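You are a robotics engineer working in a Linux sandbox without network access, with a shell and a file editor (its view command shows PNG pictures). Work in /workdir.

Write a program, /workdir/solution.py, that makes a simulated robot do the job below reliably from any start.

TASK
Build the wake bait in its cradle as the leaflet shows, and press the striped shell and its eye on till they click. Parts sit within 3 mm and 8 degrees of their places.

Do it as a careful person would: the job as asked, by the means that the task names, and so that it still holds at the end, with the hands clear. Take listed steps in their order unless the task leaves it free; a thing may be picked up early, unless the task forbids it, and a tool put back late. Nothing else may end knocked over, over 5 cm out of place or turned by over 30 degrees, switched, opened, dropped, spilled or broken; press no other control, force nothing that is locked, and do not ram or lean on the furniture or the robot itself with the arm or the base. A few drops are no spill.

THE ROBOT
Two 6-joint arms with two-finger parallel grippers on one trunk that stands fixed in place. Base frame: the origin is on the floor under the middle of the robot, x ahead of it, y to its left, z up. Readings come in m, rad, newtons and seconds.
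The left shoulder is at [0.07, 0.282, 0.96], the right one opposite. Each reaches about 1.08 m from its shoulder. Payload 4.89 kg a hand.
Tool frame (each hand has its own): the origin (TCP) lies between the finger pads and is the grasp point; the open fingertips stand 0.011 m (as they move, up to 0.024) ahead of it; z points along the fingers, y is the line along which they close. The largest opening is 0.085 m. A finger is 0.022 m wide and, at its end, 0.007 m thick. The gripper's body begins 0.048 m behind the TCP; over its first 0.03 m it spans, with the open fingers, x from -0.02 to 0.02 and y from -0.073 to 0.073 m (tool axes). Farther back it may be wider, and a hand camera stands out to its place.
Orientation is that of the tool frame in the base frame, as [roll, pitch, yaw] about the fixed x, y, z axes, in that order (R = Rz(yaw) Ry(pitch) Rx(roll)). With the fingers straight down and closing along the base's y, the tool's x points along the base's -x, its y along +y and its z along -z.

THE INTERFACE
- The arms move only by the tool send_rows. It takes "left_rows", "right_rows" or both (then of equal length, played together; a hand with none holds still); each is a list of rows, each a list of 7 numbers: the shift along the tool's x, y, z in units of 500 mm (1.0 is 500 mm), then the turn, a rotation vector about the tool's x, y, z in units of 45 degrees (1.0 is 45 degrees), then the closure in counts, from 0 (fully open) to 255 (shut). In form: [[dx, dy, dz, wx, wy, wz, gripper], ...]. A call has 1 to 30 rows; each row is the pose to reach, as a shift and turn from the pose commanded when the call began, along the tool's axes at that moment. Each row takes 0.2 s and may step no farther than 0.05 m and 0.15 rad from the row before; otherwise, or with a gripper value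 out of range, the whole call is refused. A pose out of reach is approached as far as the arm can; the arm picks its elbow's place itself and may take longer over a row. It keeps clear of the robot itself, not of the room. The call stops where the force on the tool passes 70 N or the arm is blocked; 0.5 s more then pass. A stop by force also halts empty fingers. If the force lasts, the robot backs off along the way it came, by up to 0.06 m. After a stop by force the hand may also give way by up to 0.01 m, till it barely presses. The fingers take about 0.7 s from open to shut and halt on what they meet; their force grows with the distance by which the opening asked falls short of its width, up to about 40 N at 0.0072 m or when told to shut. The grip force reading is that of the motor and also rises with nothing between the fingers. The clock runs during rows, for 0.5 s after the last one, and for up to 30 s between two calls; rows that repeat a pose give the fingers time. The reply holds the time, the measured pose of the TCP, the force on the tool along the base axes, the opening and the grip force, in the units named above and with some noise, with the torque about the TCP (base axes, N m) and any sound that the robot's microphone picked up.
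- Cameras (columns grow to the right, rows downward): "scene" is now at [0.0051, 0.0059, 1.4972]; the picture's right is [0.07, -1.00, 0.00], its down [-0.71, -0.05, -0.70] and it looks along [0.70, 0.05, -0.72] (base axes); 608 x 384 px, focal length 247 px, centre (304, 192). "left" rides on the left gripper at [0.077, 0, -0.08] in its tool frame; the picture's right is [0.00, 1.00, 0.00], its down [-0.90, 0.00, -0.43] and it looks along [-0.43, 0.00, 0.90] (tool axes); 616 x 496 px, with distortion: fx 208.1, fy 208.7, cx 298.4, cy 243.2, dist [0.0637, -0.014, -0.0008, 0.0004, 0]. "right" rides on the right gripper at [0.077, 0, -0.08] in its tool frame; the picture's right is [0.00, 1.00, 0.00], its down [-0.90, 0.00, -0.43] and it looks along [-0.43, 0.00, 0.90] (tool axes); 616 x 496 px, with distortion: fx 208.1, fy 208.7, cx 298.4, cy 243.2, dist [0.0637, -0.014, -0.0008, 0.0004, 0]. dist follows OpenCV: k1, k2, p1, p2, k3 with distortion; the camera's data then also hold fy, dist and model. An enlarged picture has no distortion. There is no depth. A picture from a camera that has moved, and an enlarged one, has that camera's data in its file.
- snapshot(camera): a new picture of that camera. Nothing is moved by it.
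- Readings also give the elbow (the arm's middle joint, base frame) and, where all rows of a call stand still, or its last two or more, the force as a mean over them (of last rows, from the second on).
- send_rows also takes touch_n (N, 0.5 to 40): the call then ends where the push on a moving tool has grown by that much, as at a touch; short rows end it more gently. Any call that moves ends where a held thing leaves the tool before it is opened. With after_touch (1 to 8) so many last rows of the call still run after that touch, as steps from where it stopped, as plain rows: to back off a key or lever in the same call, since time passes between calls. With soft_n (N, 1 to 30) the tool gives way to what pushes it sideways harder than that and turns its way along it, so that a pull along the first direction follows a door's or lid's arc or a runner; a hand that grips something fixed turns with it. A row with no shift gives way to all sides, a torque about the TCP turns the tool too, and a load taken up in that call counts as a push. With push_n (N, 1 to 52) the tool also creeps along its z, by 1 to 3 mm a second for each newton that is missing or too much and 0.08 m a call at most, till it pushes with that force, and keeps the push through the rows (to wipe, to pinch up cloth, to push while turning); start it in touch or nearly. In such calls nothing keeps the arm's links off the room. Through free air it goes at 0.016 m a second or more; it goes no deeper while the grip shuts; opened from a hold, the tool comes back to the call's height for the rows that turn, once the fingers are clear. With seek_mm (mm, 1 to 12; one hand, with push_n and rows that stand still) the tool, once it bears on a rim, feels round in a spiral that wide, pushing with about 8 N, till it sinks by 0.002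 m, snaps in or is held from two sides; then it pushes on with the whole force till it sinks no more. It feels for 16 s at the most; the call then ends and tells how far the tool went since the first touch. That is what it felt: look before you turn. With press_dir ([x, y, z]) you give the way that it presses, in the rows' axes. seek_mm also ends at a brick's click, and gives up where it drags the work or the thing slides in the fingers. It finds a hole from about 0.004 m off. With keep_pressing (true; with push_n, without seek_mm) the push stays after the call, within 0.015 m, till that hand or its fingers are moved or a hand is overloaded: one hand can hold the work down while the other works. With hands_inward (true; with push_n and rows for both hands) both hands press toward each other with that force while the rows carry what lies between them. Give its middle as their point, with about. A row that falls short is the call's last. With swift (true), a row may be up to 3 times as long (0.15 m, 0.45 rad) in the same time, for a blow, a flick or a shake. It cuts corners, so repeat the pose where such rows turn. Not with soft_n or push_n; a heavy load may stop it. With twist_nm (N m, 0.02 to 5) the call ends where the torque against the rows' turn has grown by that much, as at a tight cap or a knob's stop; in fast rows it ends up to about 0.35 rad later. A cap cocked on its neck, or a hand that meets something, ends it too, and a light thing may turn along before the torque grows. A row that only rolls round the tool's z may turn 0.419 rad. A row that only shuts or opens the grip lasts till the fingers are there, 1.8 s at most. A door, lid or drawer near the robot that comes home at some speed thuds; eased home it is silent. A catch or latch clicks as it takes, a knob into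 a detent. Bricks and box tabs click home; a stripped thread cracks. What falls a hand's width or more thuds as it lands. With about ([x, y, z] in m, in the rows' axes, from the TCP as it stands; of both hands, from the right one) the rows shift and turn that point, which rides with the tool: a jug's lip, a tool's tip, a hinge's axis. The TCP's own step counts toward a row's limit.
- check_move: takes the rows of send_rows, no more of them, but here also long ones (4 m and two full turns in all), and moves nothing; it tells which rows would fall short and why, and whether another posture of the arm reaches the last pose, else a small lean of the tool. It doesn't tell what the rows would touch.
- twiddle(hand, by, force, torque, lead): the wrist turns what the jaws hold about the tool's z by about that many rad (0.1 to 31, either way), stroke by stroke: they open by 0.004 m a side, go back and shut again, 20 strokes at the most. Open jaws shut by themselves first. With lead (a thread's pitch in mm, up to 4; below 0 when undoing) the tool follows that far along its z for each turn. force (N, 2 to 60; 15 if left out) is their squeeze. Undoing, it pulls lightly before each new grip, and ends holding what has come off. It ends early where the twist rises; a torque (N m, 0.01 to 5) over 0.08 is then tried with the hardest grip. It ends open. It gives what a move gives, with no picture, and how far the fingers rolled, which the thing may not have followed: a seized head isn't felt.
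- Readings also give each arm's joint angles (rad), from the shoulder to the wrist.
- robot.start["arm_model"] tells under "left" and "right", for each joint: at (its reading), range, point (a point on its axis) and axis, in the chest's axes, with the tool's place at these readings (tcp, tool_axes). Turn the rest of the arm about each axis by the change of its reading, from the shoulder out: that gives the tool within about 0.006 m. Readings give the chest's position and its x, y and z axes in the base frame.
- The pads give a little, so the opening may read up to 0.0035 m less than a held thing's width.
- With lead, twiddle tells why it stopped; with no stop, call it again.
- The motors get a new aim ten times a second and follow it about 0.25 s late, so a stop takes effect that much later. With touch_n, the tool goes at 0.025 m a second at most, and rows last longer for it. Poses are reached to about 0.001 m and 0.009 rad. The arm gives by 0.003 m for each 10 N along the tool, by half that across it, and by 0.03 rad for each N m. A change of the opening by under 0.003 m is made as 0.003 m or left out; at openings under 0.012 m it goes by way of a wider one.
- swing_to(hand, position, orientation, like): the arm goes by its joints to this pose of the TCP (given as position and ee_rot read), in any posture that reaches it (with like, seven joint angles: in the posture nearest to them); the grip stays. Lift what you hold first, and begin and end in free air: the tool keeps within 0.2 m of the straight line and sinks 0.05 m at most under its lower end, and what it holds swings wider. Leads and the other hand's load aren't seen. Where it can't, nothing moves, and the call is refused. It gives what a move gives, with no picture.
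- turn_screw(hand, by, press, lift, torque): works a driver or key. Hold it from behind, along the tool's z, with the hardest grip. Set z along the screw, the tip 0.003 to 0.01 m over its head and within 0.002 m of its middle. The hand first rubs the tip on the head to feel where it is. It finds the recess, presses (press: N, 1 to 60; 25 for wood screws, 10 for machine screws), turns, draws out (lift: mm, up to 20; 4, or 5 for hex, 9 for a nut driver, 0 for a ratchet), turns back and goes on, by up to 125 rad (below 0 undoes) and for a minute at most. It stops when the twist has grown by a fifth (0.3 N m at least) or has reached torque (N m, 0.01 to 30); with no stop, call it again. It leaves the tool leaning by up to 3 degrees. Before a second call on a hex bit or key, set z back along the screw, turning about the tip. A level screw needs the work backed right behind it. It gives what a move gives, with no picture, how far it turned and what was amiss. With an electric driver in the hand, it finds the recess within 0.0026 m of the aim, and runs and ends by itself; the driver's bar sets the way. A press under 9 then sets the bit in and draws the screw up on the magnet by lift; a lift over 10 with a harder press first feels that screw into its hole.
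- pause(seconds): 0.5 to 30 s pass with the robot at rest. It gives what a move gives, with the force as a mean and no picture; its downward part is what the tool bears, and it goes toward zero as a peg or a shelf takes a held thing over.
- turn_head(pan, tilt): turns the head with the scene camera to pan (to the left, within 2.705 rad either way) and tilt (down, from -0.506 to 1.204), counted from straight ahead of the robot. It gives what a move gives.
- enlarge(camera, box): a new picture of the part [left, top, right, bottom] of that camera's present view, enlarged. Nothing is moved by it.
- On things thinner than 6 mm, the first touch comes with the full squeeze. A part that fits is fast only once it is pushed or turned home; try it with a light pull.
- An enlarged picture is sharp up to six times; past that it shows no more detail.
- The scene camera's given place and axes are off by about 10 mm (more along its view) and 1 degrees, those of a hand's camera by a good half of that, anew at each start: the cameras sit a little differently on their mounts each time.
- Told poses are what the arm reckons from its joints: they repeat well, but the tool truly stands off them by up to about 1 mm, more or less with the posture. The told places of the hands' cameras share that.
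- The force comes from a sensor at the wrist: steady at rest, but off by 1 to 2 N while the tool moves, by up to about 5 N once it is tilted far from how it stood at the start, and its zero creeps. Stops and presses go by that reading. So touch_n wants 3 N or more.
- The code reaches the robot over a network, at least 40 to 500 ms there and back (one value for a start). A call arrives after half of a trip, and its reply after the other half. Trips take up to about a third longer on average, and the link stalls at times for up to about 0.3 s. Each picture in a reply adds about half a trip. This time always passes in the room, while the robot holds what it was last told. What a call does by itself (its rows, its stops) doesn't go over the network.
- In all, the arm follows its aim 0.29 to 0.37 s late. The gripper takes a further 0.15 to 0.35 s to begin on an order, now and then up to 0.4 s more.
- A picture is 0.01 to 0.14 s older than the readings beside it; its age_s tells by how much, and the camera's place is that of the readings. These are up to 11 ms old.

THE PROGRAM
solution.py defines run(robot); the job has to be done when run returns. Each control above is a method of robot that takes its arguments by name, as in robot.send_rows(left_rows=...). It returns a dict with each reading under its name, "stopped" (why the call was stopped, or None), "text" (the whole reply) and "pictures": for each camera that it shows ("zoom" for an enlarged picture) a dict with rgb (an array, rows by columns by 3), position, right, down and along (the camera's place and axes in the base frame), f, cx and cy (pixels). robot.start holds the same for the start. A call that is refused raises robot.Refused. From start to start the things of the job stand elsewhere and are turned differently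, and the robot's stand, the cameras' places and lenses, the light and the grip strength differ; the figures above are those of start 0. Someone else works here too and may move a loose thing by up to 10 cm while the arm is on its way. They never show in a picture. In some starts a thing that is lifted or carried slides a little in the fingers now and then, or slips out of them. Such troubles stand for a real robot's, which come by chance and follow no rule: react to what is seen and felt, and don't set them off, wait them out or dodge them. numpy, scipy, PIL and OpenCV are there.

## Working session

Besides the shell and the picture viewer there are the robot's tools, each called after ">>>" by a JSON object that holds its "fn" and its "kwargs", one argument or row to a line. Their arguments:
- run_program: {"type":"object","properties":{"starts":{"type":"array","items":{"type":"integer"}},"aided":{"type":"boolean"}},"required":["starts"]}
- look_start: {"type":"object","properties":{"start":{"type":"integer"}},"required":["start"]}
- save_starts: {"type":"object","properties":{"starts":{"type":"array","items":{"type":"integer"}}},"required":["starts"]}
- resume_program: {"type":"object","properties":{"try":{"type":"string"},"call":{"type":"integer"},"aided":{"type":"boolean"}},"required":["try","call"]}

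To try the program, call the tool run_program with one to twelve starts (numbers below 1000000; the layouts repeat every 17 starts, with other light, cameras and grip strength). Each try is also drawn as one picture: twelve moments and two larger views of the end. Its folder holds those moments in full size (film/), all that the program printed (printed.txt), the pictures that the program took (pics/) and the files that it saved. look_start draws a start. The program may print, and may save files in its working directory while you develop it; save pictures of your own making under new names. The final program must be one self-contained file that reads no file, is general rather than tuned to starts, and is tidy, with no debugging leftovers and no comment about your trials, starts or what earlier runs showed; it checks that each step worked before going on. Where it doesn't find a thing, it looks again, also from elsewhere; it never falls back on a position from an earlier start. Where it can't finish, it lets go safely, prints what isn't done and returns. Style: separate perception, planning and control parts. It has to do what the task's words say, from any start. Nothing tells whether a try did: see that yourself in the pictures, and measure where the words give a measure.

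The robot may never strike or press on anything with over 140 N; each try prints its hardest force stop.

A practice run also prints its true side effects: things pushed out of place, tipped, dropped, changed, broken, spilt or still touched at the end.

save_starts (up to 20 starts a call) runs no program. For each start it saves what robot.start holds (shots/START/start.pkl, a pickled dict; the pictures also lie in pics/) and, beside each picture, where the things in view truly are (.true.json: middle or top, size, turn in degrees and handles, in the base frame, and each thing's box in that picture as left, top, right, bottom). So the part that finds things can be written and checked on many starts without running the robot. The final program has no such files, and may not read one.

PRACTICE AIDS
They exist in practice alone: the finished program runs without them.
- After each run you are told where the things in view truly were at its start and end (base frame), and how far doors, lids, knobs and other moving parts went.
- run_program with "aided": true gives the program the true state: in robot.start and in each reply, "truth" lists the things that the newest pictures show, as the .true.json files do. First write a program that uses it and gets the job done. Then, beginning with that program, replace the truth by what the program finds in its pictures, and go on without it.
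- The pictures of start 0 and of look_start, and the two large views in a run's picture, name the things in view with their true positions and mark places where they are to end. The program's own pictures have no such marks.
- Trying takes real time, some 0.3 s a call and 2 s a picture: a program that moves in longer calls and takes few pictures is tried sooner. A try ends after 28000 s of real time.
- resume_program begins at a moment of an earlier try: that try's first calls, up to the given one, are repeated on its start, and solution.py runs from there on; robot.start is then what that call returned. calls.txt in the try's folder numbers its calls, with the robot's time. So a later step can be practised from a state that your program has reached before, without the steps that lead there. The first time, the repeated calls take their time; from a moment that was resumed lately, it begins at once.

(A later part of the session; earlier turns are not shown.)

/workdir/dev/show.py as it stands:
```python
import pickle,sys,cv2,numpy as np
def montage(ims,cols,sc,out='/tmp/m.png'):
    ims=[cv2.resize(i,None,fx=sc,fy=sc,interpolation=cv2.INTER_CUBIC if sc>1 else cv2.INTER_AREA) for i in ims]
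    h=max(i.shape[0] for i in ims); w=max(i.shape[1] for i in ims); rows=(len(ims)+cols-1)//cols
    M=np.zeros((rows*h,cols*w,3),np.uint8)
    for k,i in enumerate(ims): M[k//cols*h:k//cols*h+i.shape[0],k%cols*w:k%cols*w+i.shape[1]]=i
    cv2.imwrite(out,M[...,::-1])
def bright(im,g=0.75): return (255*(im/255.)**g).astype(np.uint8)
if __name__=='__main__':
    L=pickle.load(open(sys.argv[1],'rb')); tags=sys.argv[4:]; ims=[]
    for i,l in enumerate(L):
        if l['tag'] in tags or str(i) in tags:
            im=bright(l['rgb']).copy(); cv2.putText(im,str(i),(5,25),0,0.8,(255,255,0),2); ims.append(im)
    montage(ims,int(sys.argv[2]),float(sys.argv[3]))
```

```bash
cd /workdir; cat src/30_view.py src/34_fit.py
```

```text
# ======================================================================================
# Perception: pictures
# ======================================================================================

BACKWARD_WARP = cv2.WARP_INVERSE_MAP | cv2.INTER_LINEAR


def camera_pose(picture):
    axes = np.transpose([picture["right"], picture["down"], picture["along"]])
    return pose(picture["position"], Rotation.from_matrix(axes).as_matrix())


def ramp(value, zero, one):
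    return np.clip((value - zero) / (one - zero), 0, 1)


def blur(image, sigma):
    return cv2.GaussianBlur(image, (0, 0), sigma)


def sample(image, pixels):
    """Image values between the pixels."""
    flat = np.ascontiguousarray(pixels.reshape(-1, pixels.shape[-2], 2), np.float32)
    values = cv2.remap(image, flat, None, cv2.INTER_LINEAR, borderMode=cv2.BORDER_REPLICATE)
    return values.reshape(pixels.shape[:-1] + image.shape[2:])


# Membership in a colour class, from red over green (a), green over blue (b) and brightness.
# All three are logarithmic and counted from the colour of the kit's board.
TINTS = {
    "blue": lambda a, b, light: ramp(a + b, -0.18, -0.3) * ramp(b, -0.06, -0.14),
    "board": lambda a, b, light: ramp(b, 0.13, 0.07) * ramp(light, 0.55, 0.35) * ramp(a - b, -0.3, -0.2) * ramp(a, 0.2, 0.1),
    "red": lambda a, b, light: ramp(a - 0.5 * b, 0.3, 0.55) * ramp(b, 0.8, 0.5),
    "brass": lambda a, b, light: ramp(b - 1.2 * a, 0.22, 0.42) * ramp(a, 0.06, 0.16) * ramp(a, 0.58, 0.43),
    "wood": lambda a, b, light: ramp(a, 0.14, 0.22) * ramp(a, 0.7, 0.5) * ramp(b, 0.18, 0.28) * ramp(b - 1.2 * a, 0.42, 0.22),
    "lime": lambda a, b, light: ramp(b - 1.5 * a, 0.16, 0.27) * ramp(a, -0.2, -0.1) * ramp(a, 0.2, 0.12) * ramp(b, 0.8, 0.6),
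    "paint": lambda a, b, light: ramp(b, 0.45, 0.7),
    "white": lambda a, b, light: ramp(light, 0.3, 0.55) * ramp(np.hypot(a - 0.07, b - 0.12), 0.22, 0.14),
    "grey": lambda a, b, light: ramp(np.hypot(a - 0.05, b - 0.07), 0.33, 0.2) * ramp(light, 0.8, 0.55),
}


class View:
    """A picture without distortion, with the pose of its camera. The images derived from it are kept for the last few views only."""

    def __init__(self, picture, lens=None, blockers=()):
        self.rgb, self.f = picture["rgb"], picture["f"]
        self.centre = np.array([picture["cx"], picture["cy"]]) - 0.5
        self.told, self.lens, self.blockers = camera_pose(picture), lens, list(blockers)

    @property
    def camera(self):
        return self.told @ self.lens.correction if self.lens else self.told

    @property
    def origin(self):
        return place(self.camera)

    def project(self, points):
        local = (points - self.origin) @ self.camera[:3, :3]
        return self.f * local[..., :2] / np.maximum(local[..., 2:], 1e-3) + self.centre

    def cast(self, points, height):
        """Where the rays through some points meet a level."""
        rays = points - self.origin
        return self.origin + rays * (height - self.origin[2]) / rays[..., 2:]

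    def pixel_size(self, point):
        return max((point - self.origin) @ self.camera[:3, 2], 0.01) / self.f

    def inside(self, pixels, border=2):
        return ((pixels >= border) & (pixels < np.array(self.rgb.shape[1::-1]) - 1 - border)).all(-1)

    def sees(self, points):
        pixels = self.project(points)
        return self.inside(pixels) & (sample(self.open, pixels[None])[0] > 0)

    def open(self):
        """1 where the camera's own hand is not in the way, else 0."""
        mask = np.ones(self.rgb.shape[:2], np.uint8)
        for solid, where in self.blockers:
            cv2.fillConvexPoly(mask, cv2.convexHull(self.project(apply(where, solid.points)).astype(np.int32)), 0)
        return cv2.erode(mask, np.ones((9, 9)))

    @property
    @functools.lru_cache(maxsize=4)
    def soft(self):
        return blur(self.rgb.astype(np.float32), 0.8)

    def colour(self):
        """Red over green, green over blue, and brightness, counted from the board's."""
        red, green, blue = cv2.split(np.log(self.soft + 10) - (self.lens.board_colour if self.lens else 0))
        return red - green, green - blue, green

    @functools.lru_cache(maxsize=4)
    def tint(self, name):
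        return TINTS[name](*self.colour()).astype(np.float32)

    def overhead(self, image, grid, height):
        """An image of this view laid onto a level grid; not a number where the view does not reach."""
        to_camera = self.camera[:3, :3].T @ np.c_[grid.cell * X, grid.cell * Y, grid.point(0, 0, height) - self.origin]
        to_pixels = np.array([[self.f, 0, self.centre[0]], [0, self.f, self.centre[1]], [0, 0, 1]])
        masked = image.astype(np.float32)
        masked[self.open == 0] = np.nan
        return cv2.warpPerspective(masked, to_pixels @ to_camera, grid.size, flags=BACKWARD_WARP, borderValue=[np.nan] * 3)


class HandCamera:
    """A hand's camera: its optics, its told mount, and the corrections found for its mount and colours."""

    def __init__(self, picture, tool):
        self.optics = {key: picture[key] for key in ("f", "fy", "cx", "cy", "dist")}
        self.size = np.array(picture["rgb"].shape[1::-1])
        self.told_mount = inv(tool) @ camera_pose(picture)
        self.correction = np.eye(4)
        self.board_colour = np.zeros(3, np.float32)

    @property
    def mount(self):
        return self.told_mount @ self.correction

    def frame(self, tool, target, span):
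        """The box of the raw picture that shows the given width around a point."""
        local = apply(inv(tool @ self.mount), target)
        flat = local[:2] / local[2]
        square, optics = flat @ flat, self.optics
        bend = 1 + optics["dist"][0] * square + optics["dist"][1] * square ** 2
        middle = flat * bend * [optics["f"], optics["fy"]] + [optics["cx"], optics["cy"]]
        half = self.size / 2 * np.clip(span * optics["f"] / local[2] / self.size[0], 1 / 6.1, 0.9)
        middle = np.clip(middle, half, self.size - half)
        return [int(round(v)) for v in (*(middle - half), *(middle + half))]


# ======================================================================================
# Perception: fitting shapes to edges
# ======================================================================================

@dataclass
class Marks:
    """Points on a thing's visible edges and lines in one view, with the edge's direction and the picture's direction across it."""
    points: np.ndarray
    along: np.ndarray
    across: np.ndarray
    kind: np.ndarray
    tint: str


SILHOUETTE, RIM, LINE = range(3)
POSTURE_ERROR = 0.7 * MM
ENOUGH_MARKS = 25


def marks(shape, at, view, step, blockers=()):
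    viewpoint = apply(inv(at), view.origin)
    if shape.underside and viewpoint[2] < 0:
        shape = shape.underside
    loops = [(solid.silhouette(viewpoint), SILHOUETTE, solid) for solid in shape.solids[:shape.outlined]]
    loops += [(loop, RIM, None) for loop, normal in shape.rims if unit(viewpoint - loop.mean(0)) @ normal > 0.15]
    loops += [(loop, LINE, None) for loop in shape.lines]
    pieces = [np.zeros((0, 7))]
    for loop, kind, owner in loops:
        points, along = trace(loop, step)
        seen = np.ones(len(points), bool)
        for solid in shape.solids:
            if solid is not owner:
                seen &= ~solid.hides(points, viewpoint, 0.2 * MM if kind == SILHOUETTE else -0.2 * MM)
        pieces.append(np.c_[points, along, np.full(len(points), kind)][seen])
    table = np.vstack(pieces)
    points = apply(at, table[:, :3])
    pixels = view.project(points)
    along = unit(view.project(apply(at, table[:, :3] + 1e-4 * table[:, 3:6])) - pixels)
    seen = view.inside(pixels)
    for solid, where in (*view.blockers, *blockers):
        back = inv(where)
        seen &= ~solid.hides(apply(back, points), apply(back, view.origin), 0.6 * MM)
    return Marks(table[seen, :3], table[seen, 3:6], np.c_[-along[:, 1], along[:, 0]][seen], table[seen, 6].astype(int), shape.tint)


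def probe(view, found, at, reach, slip=0):
    """Search across each mark for its edge or line: where that lies in the picture, and how sure it is (0 to 1).

    From afar a line is a bright ridge; from close by it is a pair of edges. A wide search also goes by the thing's colour.
    """
    size, by_colour = view.pixel_size(place(at)), reach > 2.5 * MM
    pixels = view.project(apply(at, found.points)) + slip / size
    reach = max(reach / size, 1.5)
    pitch, width = max(0.5, reach / 16), max(0.9, 0.6 * MM / size)
    offsets = np.arange(-np.ceil((reach + 3 * width) / pitch), np.ceil((reach + 3 * width) / pitch) + 1) * pitch
    comb = pixels[:, None] + offsets[:, None] * found.across[:, None]
    beside = found.across[:, None, ::-1] * [1.5, -1.5]
    profile = (sample(view.soft, comb + beside) + sample(view.soft, comb - beside)) / 2
    level = 30 + ndimage.gaussian_filter1d(profile.mean(2), 3 / pitch, axis=1)
    slope = ndimage.gaussian_filter1d(profile, max(0.8 / pitch, 1), axis=1, order=1)
    response = np.linalg.norm(slope, axis=2) / min(pitch, 0.8) / level
    if by_colour:
        inner = sample(view.tint(found.tint), comb - max(2.0, 0.5 * MM / size) * found.across[:, None])
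        response *= np.where((found.kind == SILHOUETTE)[:, None], 0.1 + 0.9 * inner, 1)
    if size < WIRE_RADIUS / 3.2:
        half = round(WIRE_RADIUS / size / pitch)
        line = np.sqrt(np.roll(response, half, 1) * np.roll(response, -half, 1))
    else:
        line = -2 * ndimage.gaussian_filter1d(profile.mean(2), width / pitch, axis=1, order=2) * (width / pitch) ** 2 / level
    response = np.where((found.kind == LINE)[:, None], line.clip(0), response)
    peaks = (response >= np.roll(response, 1, 1)) & (response >= np.roll(response, -1, 1)) & (abs(offsets) <= reach)
    best = (np.sqrt(response) * peaks * np.exp(-0.5 * (offsets / reach) ** 2)).argmax(1).clip(1, len(offsets) - 2)
    rows = np.arange(len(best))
    before, peak, after = (response[rows, best + i] for i in (-1, 0, 1))
    offset = offsets[best] + pitch * np.clip(0.5 * (before - after) / np.minimum(before - 2 * peak + after, -1e-9), -1, 1)
    sure = ramp(peak, 0.012, 0.05) * peaks[rows, best]
    return pixels + offset[:, None] * found.across, sure


def glint(view, point):
    """How far a small bright spot stands out near a point (0 to 1). It tells a steel ball from an empty pocket."""
    n = np.arange(-20, 21) * 0.35 * MM
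    patch = sample(view.soft, view.project(point) + np.stack(np.meshgrid(n, n), -1) / view.pixel_size(point))
    disc = cv2.getStructuringElement(cv2.MORPH_ELLIPSE, (17, 17))
    peaks = cv2.morphologyEx(blur(np.log(patch.mean(2) + 10), 1), cv2.MORPH_TOPHAT, disc)
    return ramp(peaks[np.hypot(n, n[:, None]) < 4.5 * MM].max(), 0.15, 0.4)


@dataclass(eq=False)
class Fit:
    """A thing's fitted pose, the share of its marks that the pictures bear out, and its score in a search."""
    shape: Shape
    pose: np.ndarray
    support: float
    likeness: float = 0.0

    @property
    def promise(self):
        return self.likeness * self.support


def fit(shape, at, views, reaches, slack, blockers=(), frame=np.eye(4)):
    """Fit a shape's pose to the edges in some views, which may each be a little off against the others.

    The search narrows through the reaches (mm). Slack tells how far the guess may be off,
    along (mm) and about (degrees) the axes of the frame.
    """
    guess, axes, slips = at, np.kron(np.eye(2), frame[:3, :3].T), np.zeros((len(views), 2))
    stiffness = block_diag(axes.T @ np.diag(1 / np.r_[np.array(slack[:3]) * MM, np.radians(slack[3:])] ** 2) @ axes,
                           np.eye(slips.size) / (POSTURE_ERROR if len(views) > 1 else 1e-6) ** 2)
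    step = float(np.clip(np.ptp(shape.solids[0].points) / 70, 0.7 * MM, 1.6 * MM))
    votes = []
    for reach in np.array(reaches) * MM:
        clues = [(i, view, marks(shape, at, view, step, blockers)) for i, view in enumerate(views)]
        clues = [(i, view, found, *probe(view, found, at, reach, slips[i])) for i, view, found in clues if len(found.points) >= 10]
        if not clues:
            return Fit(shape, at, 0.0)
        for narrowing in (1, 0.7, 0.5, 0.3):
            matrix, votes = stiffness.copy(), []
            pull = stiffness @ np.r_[place(guess) - place(at), rotvec(guess @ inv(at)), -slips.ravel()]
            for i, view, found, edges, sure in clues:
                points, size = apply(at, found.points), view.pixel_size(place(at))
                pixels = view.project(points)
                miss = (((edges - pixels) * size - slips[i]) * found.across).sum(1)
                rate = np.stack([((view.project(points + 1e-5 * axis) - pixels) * found.across).sum(1)
                                 for axis in (X, Y, Z)], 1) * size / 1e-5
                rate = np.c_[rate, np.cross(points - place(at), rate), np.kron(np.eye(len(views))[i], found.across)]
                scale = max(reach * narrowing / 2, 0.6 * size, 0.08 * MM)
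                weight = sure / (1 + (miss / scale) ** 2) ** 2 / (3 * scale) ** 2
                matrix += rate.T @ (rate * weight[:, None])
                pull += rate.T @ (miss * weight)
                votes.append(sure * (abs(miss) < max(1.2 * size, 0.3 * MM)))
            change = np.linalg.solve(matrix, pull)
            at, slips = nudged(at, change[:6]), slips + change[6:].reshape(-1, 2)
    shine = np.median([glint(view, place(at)) for _, view, *_ in clues]) if shape is BALL else 1
    votes = np.concatenate(votes)
    return Fit(shape, at, float(votes.sum() / max(len(votes), ENOUGH_MARKS) * shine))


def refit(shape, at, views, *arguments, **options):
    """Fit a part near its last pose.

    A hanger's barrel fits without its wire, so the wire is also tried to the sides, unless all views show it edge-on.
    """
    sideways = shape is HANGER and any(abs(unit(view.origin - place(at)) @ at[:3, 2]) > 0.3 for view in views)
    fits = [fit(shape, at @ each, views, *arguments, **options) for each in turn(Z, (0, -0.2, 0.2, -0.4, 0.4)[:5 if sideways else 1])]
    return max(fits, key=lambda each: each.support + 0.05 * (each is fits[0]))


def sighting(view, cradle):
    """The cradle's marks in a view, with the places in the picture where they were found."""
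    found = marks(CRADLE, cradle, view, 2 * MM)
    edges, sure = probe(view, found, cradle, 0.8 * MM)
    return view, found.points[sure > 0.5], found.across[sure > 0.5], edges[sure > 0.5]


def calibrate(sightings, guess):
    """Correct the hand cameras' mounts so that all sightings agree on a level cradle.

    Each view may be a little off, as the arm is. Returns the cradle's pose and how far the worst view is off.
    """
    lenses = list(dict.fromkeys(view.lens for view, *_ in sightings))

    def split(change):
        steps, slips = np.split(change[4:], [6 * len(lenses)])
        return nudged(guess, np.r_[change[:3], 0, 0, change[3]]), steps.reshape(-1, 6), slips.reshape(-1, 3)

    def misses(change):
        at, steps, slips = split(change)
        for lens, step in zip(lenses, steps):
            lens.correction = nudged(np.eye(4), step)
        out = [((view.project(apply(at, points) + slip) - edges) * across).sum(1) * view.pixel_size(place(at)) / (0.3 * MM)
               for (view, points, across, edges), slip in zip(sightings, slips)]
        return np.concatenate(out + [steps.ravel() / 0.015, slips.ravel() / POSTURE_ERROR])

    cradle, _, slips = split(least_squares(misses, np.zeros(4 + 6 * len(lenses) + 3 * len(sightings)), x_scale=MM).x)
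    return cradle, np.linalg.norm(slips, axis=1).max()
```

```bash
cd /workdir; cat src/25_kit.py src/55_grips.py; cat dev/plib.py
```

```text
# ======================================================================================
# Measures of the kit
# ======================================================================================

@dataclass(eq=False)
class Shape:
    """What a camera can see of a thing: convex bodies, flat rims (loop, normal), and thin bright lines."""
    name: str
    tint: str
    solids: list
    rims: tuple = ()
    lines: tuple = ()
    outlined: int = 1           # how many of the solids show their silhouette
    underside: "Shape" = None   # how it looks from below, where that is quite another sight

    def bodies(self):
        """The solids, and the lines given some thickness."""
        return self.solids + [Solid((line[:, None] + corners(*[(-1, 1)] * 3) * WIRE_RADIUS).reshape(-1, 3)) for line in self.lines]

    def bulk(self):
        """Points all over it."""
        step = max(1.5 * MM, self.size / 40)
        loops = [body.silhouette(axis) for body in self.bodies for axis in (X, Y, Z)]
        return np.vstack([trace(loop, step)[0] for loop in loops] + [loop for loop in loops if len(loop) < 9])

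    def size(self):
        return np.ptp(np.vstack([body.points for body in self.bodies]), axis=0).max()


def prism(profile, half_thickness):
    return Solid(np.array([(x, y, z) for y, z in profile for x in (-half_thickness, half_thickness)]) * MM)


def plug(radius):
    """Body and end faces of a chamfered cylinder 18 mm long."""
    body = Solid(lathe([(radius - 1, -9), (radius, -8), (radius, 8), (radius - 1, 9)]))
    return body, [(circle((radius - 1) * MM, s * 9 * MM * Z), s * Z) for s in (1, -1)]


def dome(side):
    """A shell's outer body, above (1) or below (-1) its flat face."""
    a = np.linspace(0, np.pi, 17)
    across, up = np.sign(np.cos(a)) * abs(np.cos(a)) ** 0.6, np.sin(a).clip(0) ** 0.6
    return Solid(np.vstack([np.c_[0 * a + x, w * across, side * h * up] for x, w, h in STATIONS]))


# A shell's frame lies in its flat face, x toward the tail, y toward the back. Stations: x, half width, height.
STATIONS = MM * np.array([(-95, 6, 5), (-91, 12, 9), (-82, 18, 12.5), (-65, 23, 15.5), (-40, 26, 17.3),
                          (-10, 26.5, 17.5), (20, 25, 16.8), (50, 21, 15), (75, 16.5, 12.5), (95, 12, 10)])
OUTLINE = np.vstack([STATIONS * [1, -1, 0], STATIONS[::-1] * [1, 1, 0]])
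SHELL_DEPTH = STATIONS[:, 2].max()
HANGER_SEATS = [shift(x * MM, y * MM) @ turn(Z, np.radians(wire))
                for x, y, wire in ((-78, 0, 180), (-46, -8.5, -90), (52, -4, -90), (78, 0, 0))]
SLUG_SEATS = [shift(x * MM, -8.5 * MM) for x in (-22, 2, 26)]
BALL_SEATS = [shift(x * MM, 10.5 * MM) for x in (-10, -34, 14)]
POCKETS = [circle(r * MM, place(seat)) for seats, r in ((HANGER_SEATS, 5.27), (SLUG_SEATS, 5.77), (BALL_SEATS, 7.56))
           for seat in seats]
PEGS = MM * np.array([(-87.5, 21.7, 0), (-87.5, -21.7, 0), (68, 23.2, 0), (68, -23.2, 0), (101, 0, 0)])
SOCKET = np.array([-64, 7, 15.5]) * MM
PLATE_HEIGHT, BOARD_HEIGHT = 16 * MM, 8.5 * MM
USUAL_HEIGHT = 0.76                                     # of a bench: a first guess for the head's camera
FIXTURE_HEIGHT, CLUTTER_HEIGHT, LEAFLET_HEIGHT = 15 * MM, 85 * MM, 320 * MM

POCKETED = Shape("pocketed shell", "white", [dome(-1)], [(loop, Z) for loop in (OUTLINE, *POCKETS)], outlined=0)
POCKETED.underside = Shape(POCKETED.name, "paint", POCKETED.solids)
STRIPED = Shape("striped shell", "paint", [dome(1)], [(circle(r * MM, SOCKET), Z) for r in (2.8, 6.9)])
STRIPED.underside = Shape(STRIPED.name, "white", STRIPED.solids, [(loop, -Z) for loop, _ in POCKETED.rims], outlined=0)
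BOARD_EDGE = rectangle(0.17, 0.28)
BOARD = Shape("board", "board", [Solid(np.vstack([BOARD_EDGE, BOARD_EDGE - BOARD_HEIGHT * Z]))], [(BOARD_EDGE, Z)], outlined=0)
CRADLE = Shape("cradle", "blue", [box((-120, 120), (-60, 60), (-16, 0))]
               + [Solid(lathe([(5, 0), (5, 13), (3, 15)], 16) + peg) for peg in PEGS], lines=(OUTLINE + 0.6 * MM * Z,), outlined=0)
PLATE = Shape("cradle", "blue", CRADLE.solids[:1], [(rectangle(0.12, 0.06), Z)], outlined=0)
EYE_SOCKET = Shape("socket", "paint", [Solid(lathe([(7, -1), (7, 0)]) + SOCKET)], STRIPED.rims, outlined=0)
SLUG = Shape("slug", "grey", [plug(5.5)[0]], plug(5.5)[1])
BARREL = Shape("hanger", "brass", [plug(5)[0]], plug(5)[1])
WIRE_RADIUS = 0.8 * MM
WIRE = (np.array([(5.5, 0, 0), (19.5, 0, 0)]) * MM, circle(4.1 * MM, 24 * MM * X))
BARE_WIRE = Shape("hanger", "brass", BARREL.solids, lines=WIRE, outlined=0)
HANGER = Shape("hanger", "brass", BARREL.solids, BARREL.rims, WIRE)
BALL = Shape("ball", "grey", [Solid(lathe([(7 * np.sin(a), 7 * np.cos(a)) for a in np.linspace(0.1, np.pi - 0.1, 19)], 32))])
EYE = Shape("eye", "red", [Solid(lathe([(7, -2.15), (7, 2.95), (5.8, 5.1), (3.65, 6.45)])), Solid(lathe([(2.4, -6.5), (2.4, -2.15)], 20))],
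            [(circle(3.65 * MM, 6.45 * MM * Z), Z), (circle(2.4 * MM, -6.5 * MM * Z), -Z)], outlined=2)
LIP = Shape("lip", "lime", [prism([(y, s * z) for y, z in side for s in (1, -1)], 1.5)
                            for side in (((-24, 11.5), (-19, 17.5), (-9, 17.5), (6, 8)), ((6, 7.5), (22.7, 7.5), (24, 6.2)))],
            outlined=2)
FLIPS = turn(X, [0, np.pi])
SYMMETRIES = {POCKETED: spins(1), STRIPED: spins(1), HANGER: FLIPS, SLUG: pairs(spins(24), FLIPS), EYE: spins(24),
              LIP: turn(Y, [0, np.pi]), BALL: pairs(tilts(((0.25, 8), (0.5, 12))), spins(24))}

SHELLS = (POCKETED, STRIPED)
AXES = {BALL: 0 * Z[None], SLUG: Z[None], EYE: Z[None]}     # the directions that count, for parts that are round
LEADING_POINTS = {shape: MM * np.array(points) for shape, points in (
    (POCKETED, [(-85, 0, 0), (70, 0, 0)]), (STRIPED, [(-75, 0, 0), (70, 0, 0)]), (HANGER, [(0, 0, -9), (12, 0, 0)]),
    (SLUG, [(0, 0, -9)]), (BALL, [(0, 0, 0)]), (LIP, [(0, 8, -7.5), (0, 24, -7.5)]), (EYE, [(0, 0, -6.5)]))}


def askew(shape, first, second):
    """The angle by which two poses of a shape differ, its symmetries left aside."""
    axes, turns = AXES.get(shape, np.eye(3)), (inv(first) @ second @ SYMMETRIES[shape])[:, :3, :3]
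    return np.linalg.norm(axes @ turns - axes, axis=2).max(1).min()


@dataclass(eq=False)
class Step:
    """One part of the lure, with its seat in the frame of the pocketed shell."""
    name: str
    shape: Shape
    seat: np.ndarray
    entry: float                # height over its seat at which it meets what it goes into
    sunk: float                 # height over its seat below which it is in
    drop: float = 0.0           # how far it may fall into its seat when let go
    floor: float = 0.0          # level in the shell's frame that the fingertips stay above
    crown: np.ndarray = None    # where it is pressed, in the shell's frame


STEPS = [
    Step("pocketed shell", POCKETED, shift(), 15 * MM, 3.5 * MM, floor=-SHELL_DEPTH),
    *(Step(f"{name} hanger", HANGER, seat, 9 * MM, 5 * MM, 3 * MM)
      for name, seat in zip(("nose", "front belly", "rear belly", "tail"), HANGER_SEATS)),
    *(Step(f"{name} slug", SLUG, seat, 9 * MM, 5 * MM, 3 * MM) for name, seat in zip(("front", "middle", "rear"), SLUG_SEATS)),
    *(Step(f"{name} ball", BALL, shift(z=0.7 * MM) @ seat, 7 * MM, 6 * MM, 4.5 * MM)
      for name, seat in zip(("middle", "front", "rear"), BALL_SEATS)),
    Step("diving lip", LIP, shift(-63 * MM, -31.5 * MM, MM), 6.5 * MM, 2.5 * MM, floor=-SHELL_DEPTH),
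    Step("striped shell", STRIPED, shift(), 9 * MM, 2.5 * MM, crown=np.array([-10 * MM, 0, SHELL_DEPTH])),
    Step("eye", EYE, pose(SOCKET + 2.5 * MM * Z), 3 * MM, 1.2 * MM, floor=SOCKET[2] + 0.5 * MM, crown=SOCKET + 9 * MM * Z),
]
LOWER_SHELL, UPPER_SHELL = (step for step in STEPS if step.shape in (POCKETED, STRIPED))


# ======================================================================================
# Planning: grips
# ======================================================================================

@dataclass
class Pinch:
    """Two facing patches of a part that the pads can bear on. Measures are in millimetres and degrees."""
    frames: np.ndarray      # poses in the part's frame: the origin between the patches, y from one to the other
    width: float
    patch: tuple            # its bounds along the frame's x and z
    enough: float           # the share of the patch that makes a sure grip
    leans: range            # of the fingers about y; at 0 they point along -z
    cost: float = 0.0
    span: float = 0.0       # what the open pads have to pass, where that is more than the width
    blind: float = 0.6      # the cost if a finger hides from the camera what juts out sideways
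    least: float = 0.55     # the fraction of that share which still makes a grip at all


def shell_pinches(patch, enough):
    return [Pinch(shift(x * MM) @ turn(X, roll) @ spins(2), 2 * np.interp(x * MM, *STATIONS.T[:2]) / MM, ((-6, 6), patch), enough,
                  range(-30, 31, 6), 0.025 * abs(x + 8) + 6 * abs(roll))
            for x in (-22, -8, 6, 20) for roll in (0, -0.06, 0.06)]


def skew_pinches(shape):
    """Across a shell that is rolled against the hand, or that lies the wrong way up."""
    pinches = []
    for x, roll in itertools.product((-46, -27, -8, 11, 30), (-0.5, -0.25, 0.25, 0.5, np.pi)):
        frame = shift(x * MM) @ turn(X, roll)
        bulk = apply(inv(frame), shape.solids[0].points)
        ends = bulk[[bulk[:, 1].argmin(), bulk[:, 1].argmax()]]
        taper = np.interp(x * MM, *STATIONS.T[:2]) / STATIONS[:, 1].max()
        deepest = ends[:, 2].min() / MM
        patch = (deepest - 2, deepest + 4) if roll != np.pi else (-8, 0) if shape is STRIPED else (1.5, 7)
        pinches.append(Pinch(frame @ shift(y=taper * ends[:, 1].mean()) @ spins(2), taper * np.ptp(ends[:, 1]) / MM,
                             ((-6, 6), patch), 0.8, range(-30, 31, 15), 0.025 * abs(x + 8) + 8 * abs(np.sin(roll)), 53 * taper))
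    return pinches


def edge_pinch(middle, width, length):
    """Across the lip's edges, with the very ends of the pads."""
    return Pinch(shift(y=middle * MM) @ ENDWISE @ turn(Y, np.pi / 2) @ shift(z=0.5 * MM), width,
                 ((-length / 2, length / 2), (-0.2, 1)), 0.6, HALF, 1)


HALF, ROUND = range(-90, 91, 10), range(-180, 180, 10)
ENDWISE = turn(X, [np.pi / 2, -np.pi / 2])
PINCHES = {
    POCKETED: shell_pinches((-8, 0), 0.9) + skew_pinches(POCKETED),
    STRIPED: shell_pinches((1.5, 7), 0.7) + skew_pinches(STRIPED),
    SLUG: [Pinch(spins(1), 11, ((-1.5, 1.5), (-8, 8)), 0.33, HALF),
           Pinch(ENDWISE[:1], 18, ((-3, 3), (-3, 3)), 0.8, range(1), 0.5)],
    HANGER: [Pinch(spins(24), 10, ((-1.5, 1.5), (-8, 8)), 0.33, HALF),
             Pinch(ENDWISE[:1], 18, ((-3, 3), (-3, 3)), 0.8, ROUND, 0.5),
             Pinch(shift(24 * MM) @ ENDWISE[:1], 1.6, ((-4, 4), (-4, 4)), 0.75, ROUND, 0.5, blind=8),
             Pinch(shift(12 * MM) @ spins(4)[1::2], 34, ((-2, 2), (-3, 3)), 0.9, ROUND, 1, least=0.9)],
    BALL: [Pinch(spins(1), 14, ((-1.5, 1.5), (-1.5, 1.5)), 1, range(1))],
    EYE: [Pinch(spins(1), 14, ((-1.5, 1.5), (-2.1, 3)), 0.65, ROUND),
          Pinch(shift(z=-4.4 * MM)[None], 4.8, ((-1, 1), (-2.1, 1.9)), 0.5, ROUND, 0.3, span=14),
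          Pinch(ENDWISE, 13, ((-2, 2), (-2, 2)), 1, range(1), 1)],
    LIP: [Pinch(shift(y=-11 * MM) @ spins(4)[1::2], 3, ((-9, 9), (-15, 15)), 0.36, HALF),
          edge_pinch(-14, 35, 8), edge_pinch(15, 15, 14)],
}


@dataclass(eq=False)
class Grips:
    """Tool poses in a part's frame, each with the width held, the width to be passed, and a cost."""
    tools: np.ndarray
    widths: np.ndarray
    spans: np.ndarray
    costs: np.ndarray

    def some(self, indices, count):
        """An even sample of the grips with these indices."""
        return Grips(*(column[indices[::len(indices) // count + 1]] for column in vars(self).values()))


@functools.lru_cache(maxsize=None)
def grips_of(shape):
    """All the ways to lay the pads on a shape so that they bear on a patch and snag nothing else of it."""
    sideways = (0, -3, 3, -6, 6, *range(-20, -7, 2), *range(8, 21, 2))
    pads = corners(sideways, (0,), range(-14, 13)) * MM

    def covered(points, margin):
        return (abs(points[:, 0] - pads[:, :1]) < 11 * MM + margin) & (points[:, 2] < pads[:, 2:] + margin)

    rows = []
    for pinch in PINCHES[shape]:
        patch = corners(np.linspace(*pinch.patch[0], 9), (0,), np.linspace(*pinch.patch[1], 21)) * MM
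        for lean in np.radians(pinch.leans):
            upright = turn(Y, lean) @ DOWN
            seen = apply(inv(upright), patch)
            share = covered(seen, -MM).mean(1) / pinch.enough
            beside = abs(pads[:, 0] - seen[:, 0].mean())
            costs = pinch.cost + 3 * ramp(share, 1, 0.5) ** 1.5 + 0.1 * share + 35 * beside
            for frame in pinch.frames @ upright:
                bulk = apply(inv(frame), shape.bulk)
                jutting = bulk[abs(bulk[:, 1]) > (pinch.width / 2 + 1.2) * MM]
                good = (share > pinch.least) & (pads[:, 2] < seen[:, 2].max() + 3.5 * MM) & ~covered(jutting, 0.6 * MM).any(1)
                hidden = behind_finger(jutting[:, 0] - pads[good, :1], jutting[:, 2] - pads[good, 2:])
                hidden = (hidden & (abs(jutting[:, 1]) < (pinch.width / 2 + 13) * MM)).sum(1) / max(len(jutting), 1)
                tools = frame @ pose(pads[good] - tip_reach(pinch.width * MM) * Z)
                rows.append((tools, *(np.full(good.sum(), size * MM) for size in (pinch.width, max(pinch.width, pinch.span))),
                             costs[good] + 0.4 * covered(jutting, 1.8 * MM).any(1)[good] + pinch.blind * ramp(hidden, 0.3, 0.8)))
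    return Grips(*map(np.concatenate, zip(*rows)))


@dataclass
class Stance:
    """A hand at a part: the poses of both, and how far the pads are apart when shut and when opened."""
    tool: np.ndarray
    part: np.ndarray
    width: float
    opening: float


def best_of(bounds, evaluate, limit=500):
    """The cheapest (cost, result) of an evaluation whose costs never lie under the bounds."""
    best = np.inf, None
    for i in np.argsort(bounds)[:limit]:
        if bounds[i] + 0.03 >= best[0]:
            break
        best = cheaper(best, evaluate(i))
    return best


def tightness(gap, least, ample):
    """A cost that grows from 0 at an ample gap to 1 at the least one, and is infinite beyond."""
    return np.where(gap < least, np.inf, ramp(gap, ample, least) ** 2)


def aversion(tools, shunned):
    """A cost for tool poses that are like those in which something went wrong."""
    return sum(1.5 * (distance(tools, tool) < 0.03) * ramp(np.linalg.norm(tools - tool, axis=(1, 2)), 0.9, 0.2) for tool in shunned)


class Stances:
    """What it costs one hand to hold a part at a given place, for each of some grips.

    Spares are the amounts by which the pads may open. The part may be held higher by up to the drop.
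    """

    STEEPEST = 0.76

    def __init__(self, kin, terrain, shape, at, grips, spares, drop=0.0, shunned=()):
        self.kin, self.terrain, self.grips, self.spares = kin, terrain, grips, spares
        parts = at @ SYMMETRIES[shape]
        self.rows, columns = np.nonzero(-grips.tools[:, :3, 2] @ parts[:, 2, :3].T > np.cos(self.STEEPEST))
        tools = parts[columns] @ grips.tools[self.rows]
        tips = apply(tools, fingertips(grips.widths[self.rows], grips.spans[self.rows] + min(spares)))
        height = tips[..., 2].min(1) - terrain.floor
        lift = np.clip(1.8 * MM - height, 0, drop)
        raised = pose(lift[:, None] * Z)
        self.tools, self.parts = raised @ tools, raised @ parts[columns]
        room = np.minimum(kin.room(self.tools), kin.room(shift(z=0.035) @ self.tools))
        lean, camera_low = angle_between(tools[:, :3, 2], -Z), (-tools[:, 2, 0]).clip(0)
        self.costs = (1.5 * lean ** 2 + 0.3 * lean + 2 * camera_low ** 2 + 3 * abs(tools[:, 2, 1]) * (shape is not BALL) + 150 * lift
                      + 0.6 * tightness(room, 2 * MM, 20 * MM) + 0.6 * tightness(height + lift, 0.6 * MM, 2.2 * MM))
        self.costs += aversion(tools, shunned)
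        possible = np.isfinite(self.costs)
        self.costs[possible] += 4 * (terrain.gap(apply(self.tools[possible], SIGHT_LINE)).min(1) == 0)
        crowding = 2 * tightness(terrain.gap(tips[possible] + lift[possible, None, None] * Z).min(1), 0.4 * MM, 5 * MM)
        self.bounds = np.full(len(grips.costs), np.inf)
        np.minimum.at(self.bounds, self.rows[possible], self.costs[possible] + crowding)
        self.assessed = {}

    def best(self, grip):
        if grip not in self.assessed:
            self.assessed[grip] = self.assess(grip)
        return self.assessed[grip]

    def assess(self, grip):
        """The cost of a grip with the whole hand taken into account, and its best stance."""
        options, best = np.flatnonzero((self.rows == grip) & np.isfinite(self.costs)), (np.inf, None)
        for spare in self.spares if len(options) else ():
            width, opening = self.grips.widths[grip], self.grips.spans[grip] + spare
            gaps = self.terrain.clearance(self.kin, self.tools[options], opening, opening - width)
            costs = self.costs[options] + 2 * tightness(gaps, 0.4 * MM, 5 * MM) + 100 * (max(self.spares) - spare)
            if costs.min() < best[0]:
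                i = options[costs.argmin()]
                best = costs.min(), Stance(self.tools[i], self.parts[i], width, opening)
        return best

    def handiest(self, limit=500):
        """The cost and the stance of the best of all grips."""
        return best_of(self.bounds + self.grips.costs, lambda i: (self.best(i)[0] + self.grips.costs[i], self.best(i)[1]), limit)


"""planner helpers on top of lib.py"""
exec(open('/workdir/dev/lib.py').read())
HOMES=[pose([0.42,s*0.45,1.08])@DOWN for s in(1,-1)]
def kins(s):
    d=pickle.load(open(f'/workdir/shots/{s%17}/start.pkl','rb')); return [Kinematics(d['arm_model'][h],np.array(d['chest position'])) for h in('left','right')]
def rkins(run):
    d=next(stream(f'/workdir/runs/{run}/tape.pkl')); return [Kinematics(d['arm_model'][h],np.array(d['chest position'])) for h in('left','right')]
def bench_at(run,n):
    """the bench as recorded at the last record up to call n"""
    fixed=last=None
    for r in stream(f'/workdir/runs/{run}/log.pkl'):
        if r['n']>n: break
        if r['what']=='sweep': fixed=r['after']['fixed']
        else: last=r['bench']
    b=mkbench(dict(last,fixed=fixed))
    for p in b.loose:
        if p.shape is BALL: b.loose.remove(p); b.add(p)
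    return b
def say(r):
    if r is None or r.pick is None: return 'NONE'
    L=lambda st:'lean %d/%d yaw %d o%d'%(np.degrees(np.arcsin(st.tool[2,0])),np.degrees(np.arcsin(st.tool[2,1])),np.degrees(heading(st.tool@DOWN)),st.opening*1e3)
    h=place(inv(r.pick.tool)@r.pick.part)*1e3
    t='LR'[r.hand]+' w%.0f '%(r.pick.width*1e3)+L(r.pick)+' u%.0f v%.0f'%(h[0],tip_reach(r.pick.width)*1e3-h[2])
    if r.put: t+=' put '+L(r.put)
    elif r.handover: t+=' HANDOVER %d'%(np.degrees(angle_between(r.handover[0].tool[:3,2],r.handover[1].tool[:3,2])))
    else: t+=' LIFT'
    return t
def near(b,xy): return min(b.loose,key=lambda p:np.linalg.norm(place(p.pose)[:2]*1e3-xy))
def hmap(b,c=None,half=0.08,sc=4):
    h=b.heights()-b.table; im=cv2.applyColorMap((np.sqrt(h.clip(0,.12)/.12)*255).astype(np.uint8),cv2.COLORMAP_TURBO)[...,::-1]
    if c is not None: r,k=b.grid.index(c); n=int(half*1e3); im=cv2.resize(im[max(r-n,0):r+n,max(k-n,0):k+n],None,fx=sc,fy=sc,interpolation=0)
    return np.ascontiguousarray(im.transpose(1,0,2)[::-1,::-1])
```

```bash
cd /workdir; sed -n 1,40p runs/040_start111/trace.txt | cut -c1-220; cat dev/lib.py; cat dev/plain.py | head -60; cat dev/picload.py
```

```text
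[   4     1]    large cradle 0.96 [798.5  77.5 775.3] rpy [  1.6   1.1 -89. ]
[   4     1] calibrate
[   6     1]    large cradle 1.00 [778.7  72.8 770.4] rpy [ -0.1   0.8 -90.1]
[   8     2]    large cradle 1.00 [779.2  78.7 770.7] rpy [  0.1   0.5 -90.1]
[  10     2]    large cradle 1.00 [782.7  82.1 771. ] rpy [  0.1   0.2 -90.1]
[  12     2]    large cradle 1.00 [783.7  84.3 767.8] rpy [ -0.1   0.1 -90. ]
[  14     3]    large cradle 1.00 [780.9  69.3 770.5] rpy [  0.2   0.7 -90.1]
[  16     3]    large cradle 1.00 [786.4  71.8 774.2] rpy [ -0.1   0.1 -90.2]
[  19     3]    large cradle 0.00 [ 478.7 -227.2  770.4] rpy [0. 0. 0.]
[  19     3] !! EXC calibrate Traceback (most recent call last):
  File "solution.py", line 2784, in g
    try: r=f(self,*a,**k)
           ~^^^^^^^^^^^^^
  File "solution.py", line 2161, in calibrate
    seen = [each for arm in self.crew.arms for each in self.circle_cradle(arm)]
                                                       ~~~~~~~~~~~~~~~~~~^^^^^
  File "solution.py", line 2154, in circle_cradle
    sightings.append((found, sighting(view, found.pose)))
                             ~~~~~~~~^^^^^^^^^^^^^^^^^^
  File "solution.py", line 723, in sighting
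    edges, sure = probe(view, found, cradle, 0.8 * MM)
                  ~~~~~^^^^^^^^^^^^^^^^^^^^^^^^^^^^^^^
  File "solution.py", line 628, in probe
    profile = (sample(view.soft, comb + beside) + sample(view.soft, comb - beside)) / 2
               ~~~~~~^^^^^^^^^^^^^^^^^^^^^^^^^^
  File "solution.py", line 460, in sample
    values = cv2.remap(image, flat, None, cv2.INTER_LINEAR, borderMode=cv2.BORDER_REPLICATE)
cv2.error: OpenCV(4.12.0) /io/opencv/modules/imgproc/src/imgwarp.cpp:1703: error: (-215:Assertion failed) !_map1.empty() in function 'remap'


[  19     3] calibrate
[  21     4]    large cradle 0.99 [791.8  80.6 770.2] rpy [  0.5   0.6 -90.1]
[  23     4]    large cradle 1.00 [778.5  76.8 770.5] rpy [  0.3   0.5 -90.1]
[  25     4]    large cradle 1.00 [782.6  81.8 771.1] rpy [  0.1   0.2 -90.1]
[  27     5]    large cradle 1.00 [783.9  84.3 767.8] rpy [ -0.1   0.1 -90. ]
[  29     5]    large cradle 1.00 [781.1  69.1 770.7] rpy [ -0.2   0.6 -90.1]
[  31     5]    large cradle 1.00 [786.2  72.1 774. ] rpy [ -0.2   0.1 -90.2]
[  34     6]    large cradle 1.00 [789.4  77.4 773.8] rpy [  0.4   0.1 -90.1]
[  37     6]    large cradle 1.00 [789.   75.7 765.5] rpy [  0.1   0.8 -89.3]
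[  39     7]    large cradle 1.00 [787.8  76.4 765.4] rpy [  0.    1.2 -89.4]
"""offline library: current src + loaders of run logs"""
import sys,os,glob,pickle,time
exec(''.join(open(f).read() for f in sorted(glob.glob('/workdir/src/*.py'))))
sys.path.insert(0,'/workdir/dev')
from show import montage,bright
np.set_printoptions(precision=2,suppress=True,linewidth=190)
def desc(T): return f"{(place(T)*1e3).round(1)} rpy {Rotation.from_matrix(T[:3,:3]).as_euler('xyz',degrees=True).round(1)}"
def stream(path):
    with open(path,'rb') as f:
        while True:
            try: yield pickle.load(f)
            except (EOFError,pickle.UnpicklingError): return
@functools.lru_cache(maxsize=2)
def tape(run): return list(stream(f'/workdir/runs/{run}/tape.pkl'))
class Lens: correction=np.eye(4)
def mkview(run,l):
    r=tape(run)[l['n']][2]; p=r['pictures']['zoom']; c=l['camera']; L=Lens(); L.board_colour=l['colour']
    v=View(dict(p,rgb=cv2.imdecode(p['rgb'],cv2.IMREAD_COLOR),position=c[:3,3],right=c[:3,0],down=c[:3,1],along=c[:3,2]),L,hand_solids(l['tool'],l['opening']))
    v.tool=l['tool']; v.truth=r.get('truth',[]); v.n=l['n']; return v
BYNAME={s.name:s for s in PINCHES}; STEP={s.name:s for s in STEPS}
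def mkbench(d):
    b=Bench(d['cradle']); b.lay_out(d['board']); b.lure=d['lure']; b.fixed=b.flat.copy() if d['fixed'] is None else d['fixed']
    b.built=[STEP[n] for n in d['built']]; b.clicked=[STEP[n] for n in d['clicked']]; b.loose=[Fit(BYNAME[n],P,s) for n,P,s in d['loose']]; return b
def records(run,what=None,ns=None):
    for r in stream(f'/workdir/runs/{run}/log.pkl'):
        if (what is None or r['what'] in what) and (ns is None or r['n'] in ns):
            r['views']=[mkview(run,l) for l in r['views']]; r['run']=run; r['truth']=T=[]
            for v in r['views']:
                for t in v.truth:
                    if all(t['name']!=o['name'] or np.linalg.norm(np.subtract(t['centre'],o['centre']))>0.004 for o in T): T.append(t)
            for k in('shape','kind'):
                if k in r: r[k]=globals()[r[k]]
            yield r
def centre(shape,at): return apply(at,[0.012,0,0]) if shape is HANGER else place(at)
def terr(shape,at,truth):
    T=[(np.linalg.norm(centre(shape,at)-t['centre']),i) for i,t in enumerate(truth) if shape.name.split()[0] in t['name']]
    return (min(T)[0]*1e3,truth[min(T)[1]]) if T else (999,None)
def overlay(view,items,sc=1,step=1e-3,blockers=()):
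    im=cv2.resize(bright(view.rgb),None,fx=sc,fy=sc,interpolation=cv2.INTER_CUBIC)
    for shape,at in items:
        m=marks(shape,at,view,step,blockers)
        for u,k in zip(view.project(apply(at,m.points)),m.kind): cv2.circle(im,tuple(((u+.5)*sc*16-8).astype(int)),12,[(0,255,255),(255,0,255),(0,255,0)][k],-1,cv2.LINE_AA,4)
    return im
def logged(): return sorted(os.path.basename(os.path.dirname(p)) for p in glob.glob('/workdir/runs/*/log.pkl') if p>'/workdir/runs/027')
OLD=[0,2,3,5,6,7,8,10,11,13,16]
def old(s):
    import json
    d=pickle.load(open(f'/workdir/runs/{"024" if s!=8 else "023"}_start{s}/out.pkl','rb')); R=pickle.load(open('/workdir/dev/recal.pkl','rb'))[s]; L=[]
    for (c,b),c2 in zip(d['lens'],R[1]): l=Lens(); l.correction=c2; l.board_colour=b; L.append(l)
    def mk(l):
        c=l['told']; v=View(dict(l,position=c[:3,3],right=c[:3,0],down=c[:3,1],along=c[:3,2]),L[l['lens']],hand_solids(l['tool'],FULL_OPENING)); v.tool=l['tool']; return v
    V=[mk(l) for l in d['survey']]
    c,bo,fx,LL=pickle.load(open(f'/workdir/dev/bench{s}.pkl','rb'))
    pts=apply(bo,corners(np.linspace(-.16,.16,17),np.linspace(-.27,.27,28),(0,)))
    for l in L: l.board_colour=median_colour([v for v in V if v.lens is l],pts)
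    th={}
    for cam in ('scene','right','left'):
        for t in json.load(open(f'/workdir/shots/{s}/pics/000_{cam}.true.json'))['things']: th[(t['name'],tuple(t['centre']))]=t
    T=list(th.values()); bench=dict(cradle=c,board=bo,lure=c@shift(z=SHELL_DEPTH),fixed=fx,built=[],clicked=[],loose=[(n,P,1) for n,P in LL if 'shell' in n])
    out=[dict(what='sweep',run=f'old{s}',n=0,views=V,truth=T,bench=dict(bench,loose=[]),after=bench)]
    for i,(t,ls) in enumerate(d['close']):
        sh=[x for x in PINCHES if x.name in t['name']][0]; spot=np.array(t['centre'])
        if sh is HANGER:
            P=[P for n,P in LL if n=='hanger' and np.linalg.norm(centre(HANGER,P)-spot)<0.008]
            spot=place(P[0]) if P else spot
        out.append(dict(what='close',run=f'old{s}',n=i,views=[mk(l) for l in ls],truth=T,bench=bench,kind=sh,spot=spot))
    return out
def everything(what):
    for s in OLD: yield from (r for r in old(s) if r['what'] in what)
    for run in logged(): yield from records(run,what)
"""views of a plain (untraced) run, calibrated offline"""
exec(open('/workdir/dev/plib.py').read())
from picload import *
class L2:
    def __init__(s): s.correction=np.eye(4); s.board_colour=np.zeros(3,np.float32)
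def plain(run,first,cr):
    fs=pics(run); Ls=[L2(),L2()]; seen=[]
    for k,L in enumerate(Ls):
        for f in fs[first+1+7*k:first+7+7*k]:
            v=View(load_pic(f),L); L.board_colour=median_colour([v],apply(cr,trace(corners((-0.15, 0.15), (-0.09, 0.09), (-PLATE_HEIGHT,))[[0, 2, 3, 1]],5*MM)[0]))
            fd=find_large(CRADLE,[v],Grid(place(cr),.3,2*MM),cr[2,3],20)
            if fd.support>.55: seen.append(sighting(v,fd.pose))
    cradle,sc=calibrate(seen,cr)
    Surveyor.match_colours([s[0] for s in seen],apply(cradle,trace(corners((-0.14, 0.14), (-0.08, 0.08), (-PLATE_HEIGHT,))[[0, 2, 3, 1]],5*MM)[0]))
    return Ls,cradle
def pview(run,n,L): return View(load_pic(f'/workdir/runs/{run}/pics/{n:03d}_zoom.png'),L)
import json,glob,numpy as np
from PIL import Image
def load_pic(f):
    c=json.load(open(f[:-4]+'.json')); c['rgb']=np.array(Image.open(f).convert('RGB')); return c
def pics(run): return sorted(glob.glob(f'/workdir/runs/{run}/pics/*_zoom.png'),key=lambda f:int(f.split('/')[-1].split('_')[0]))
```

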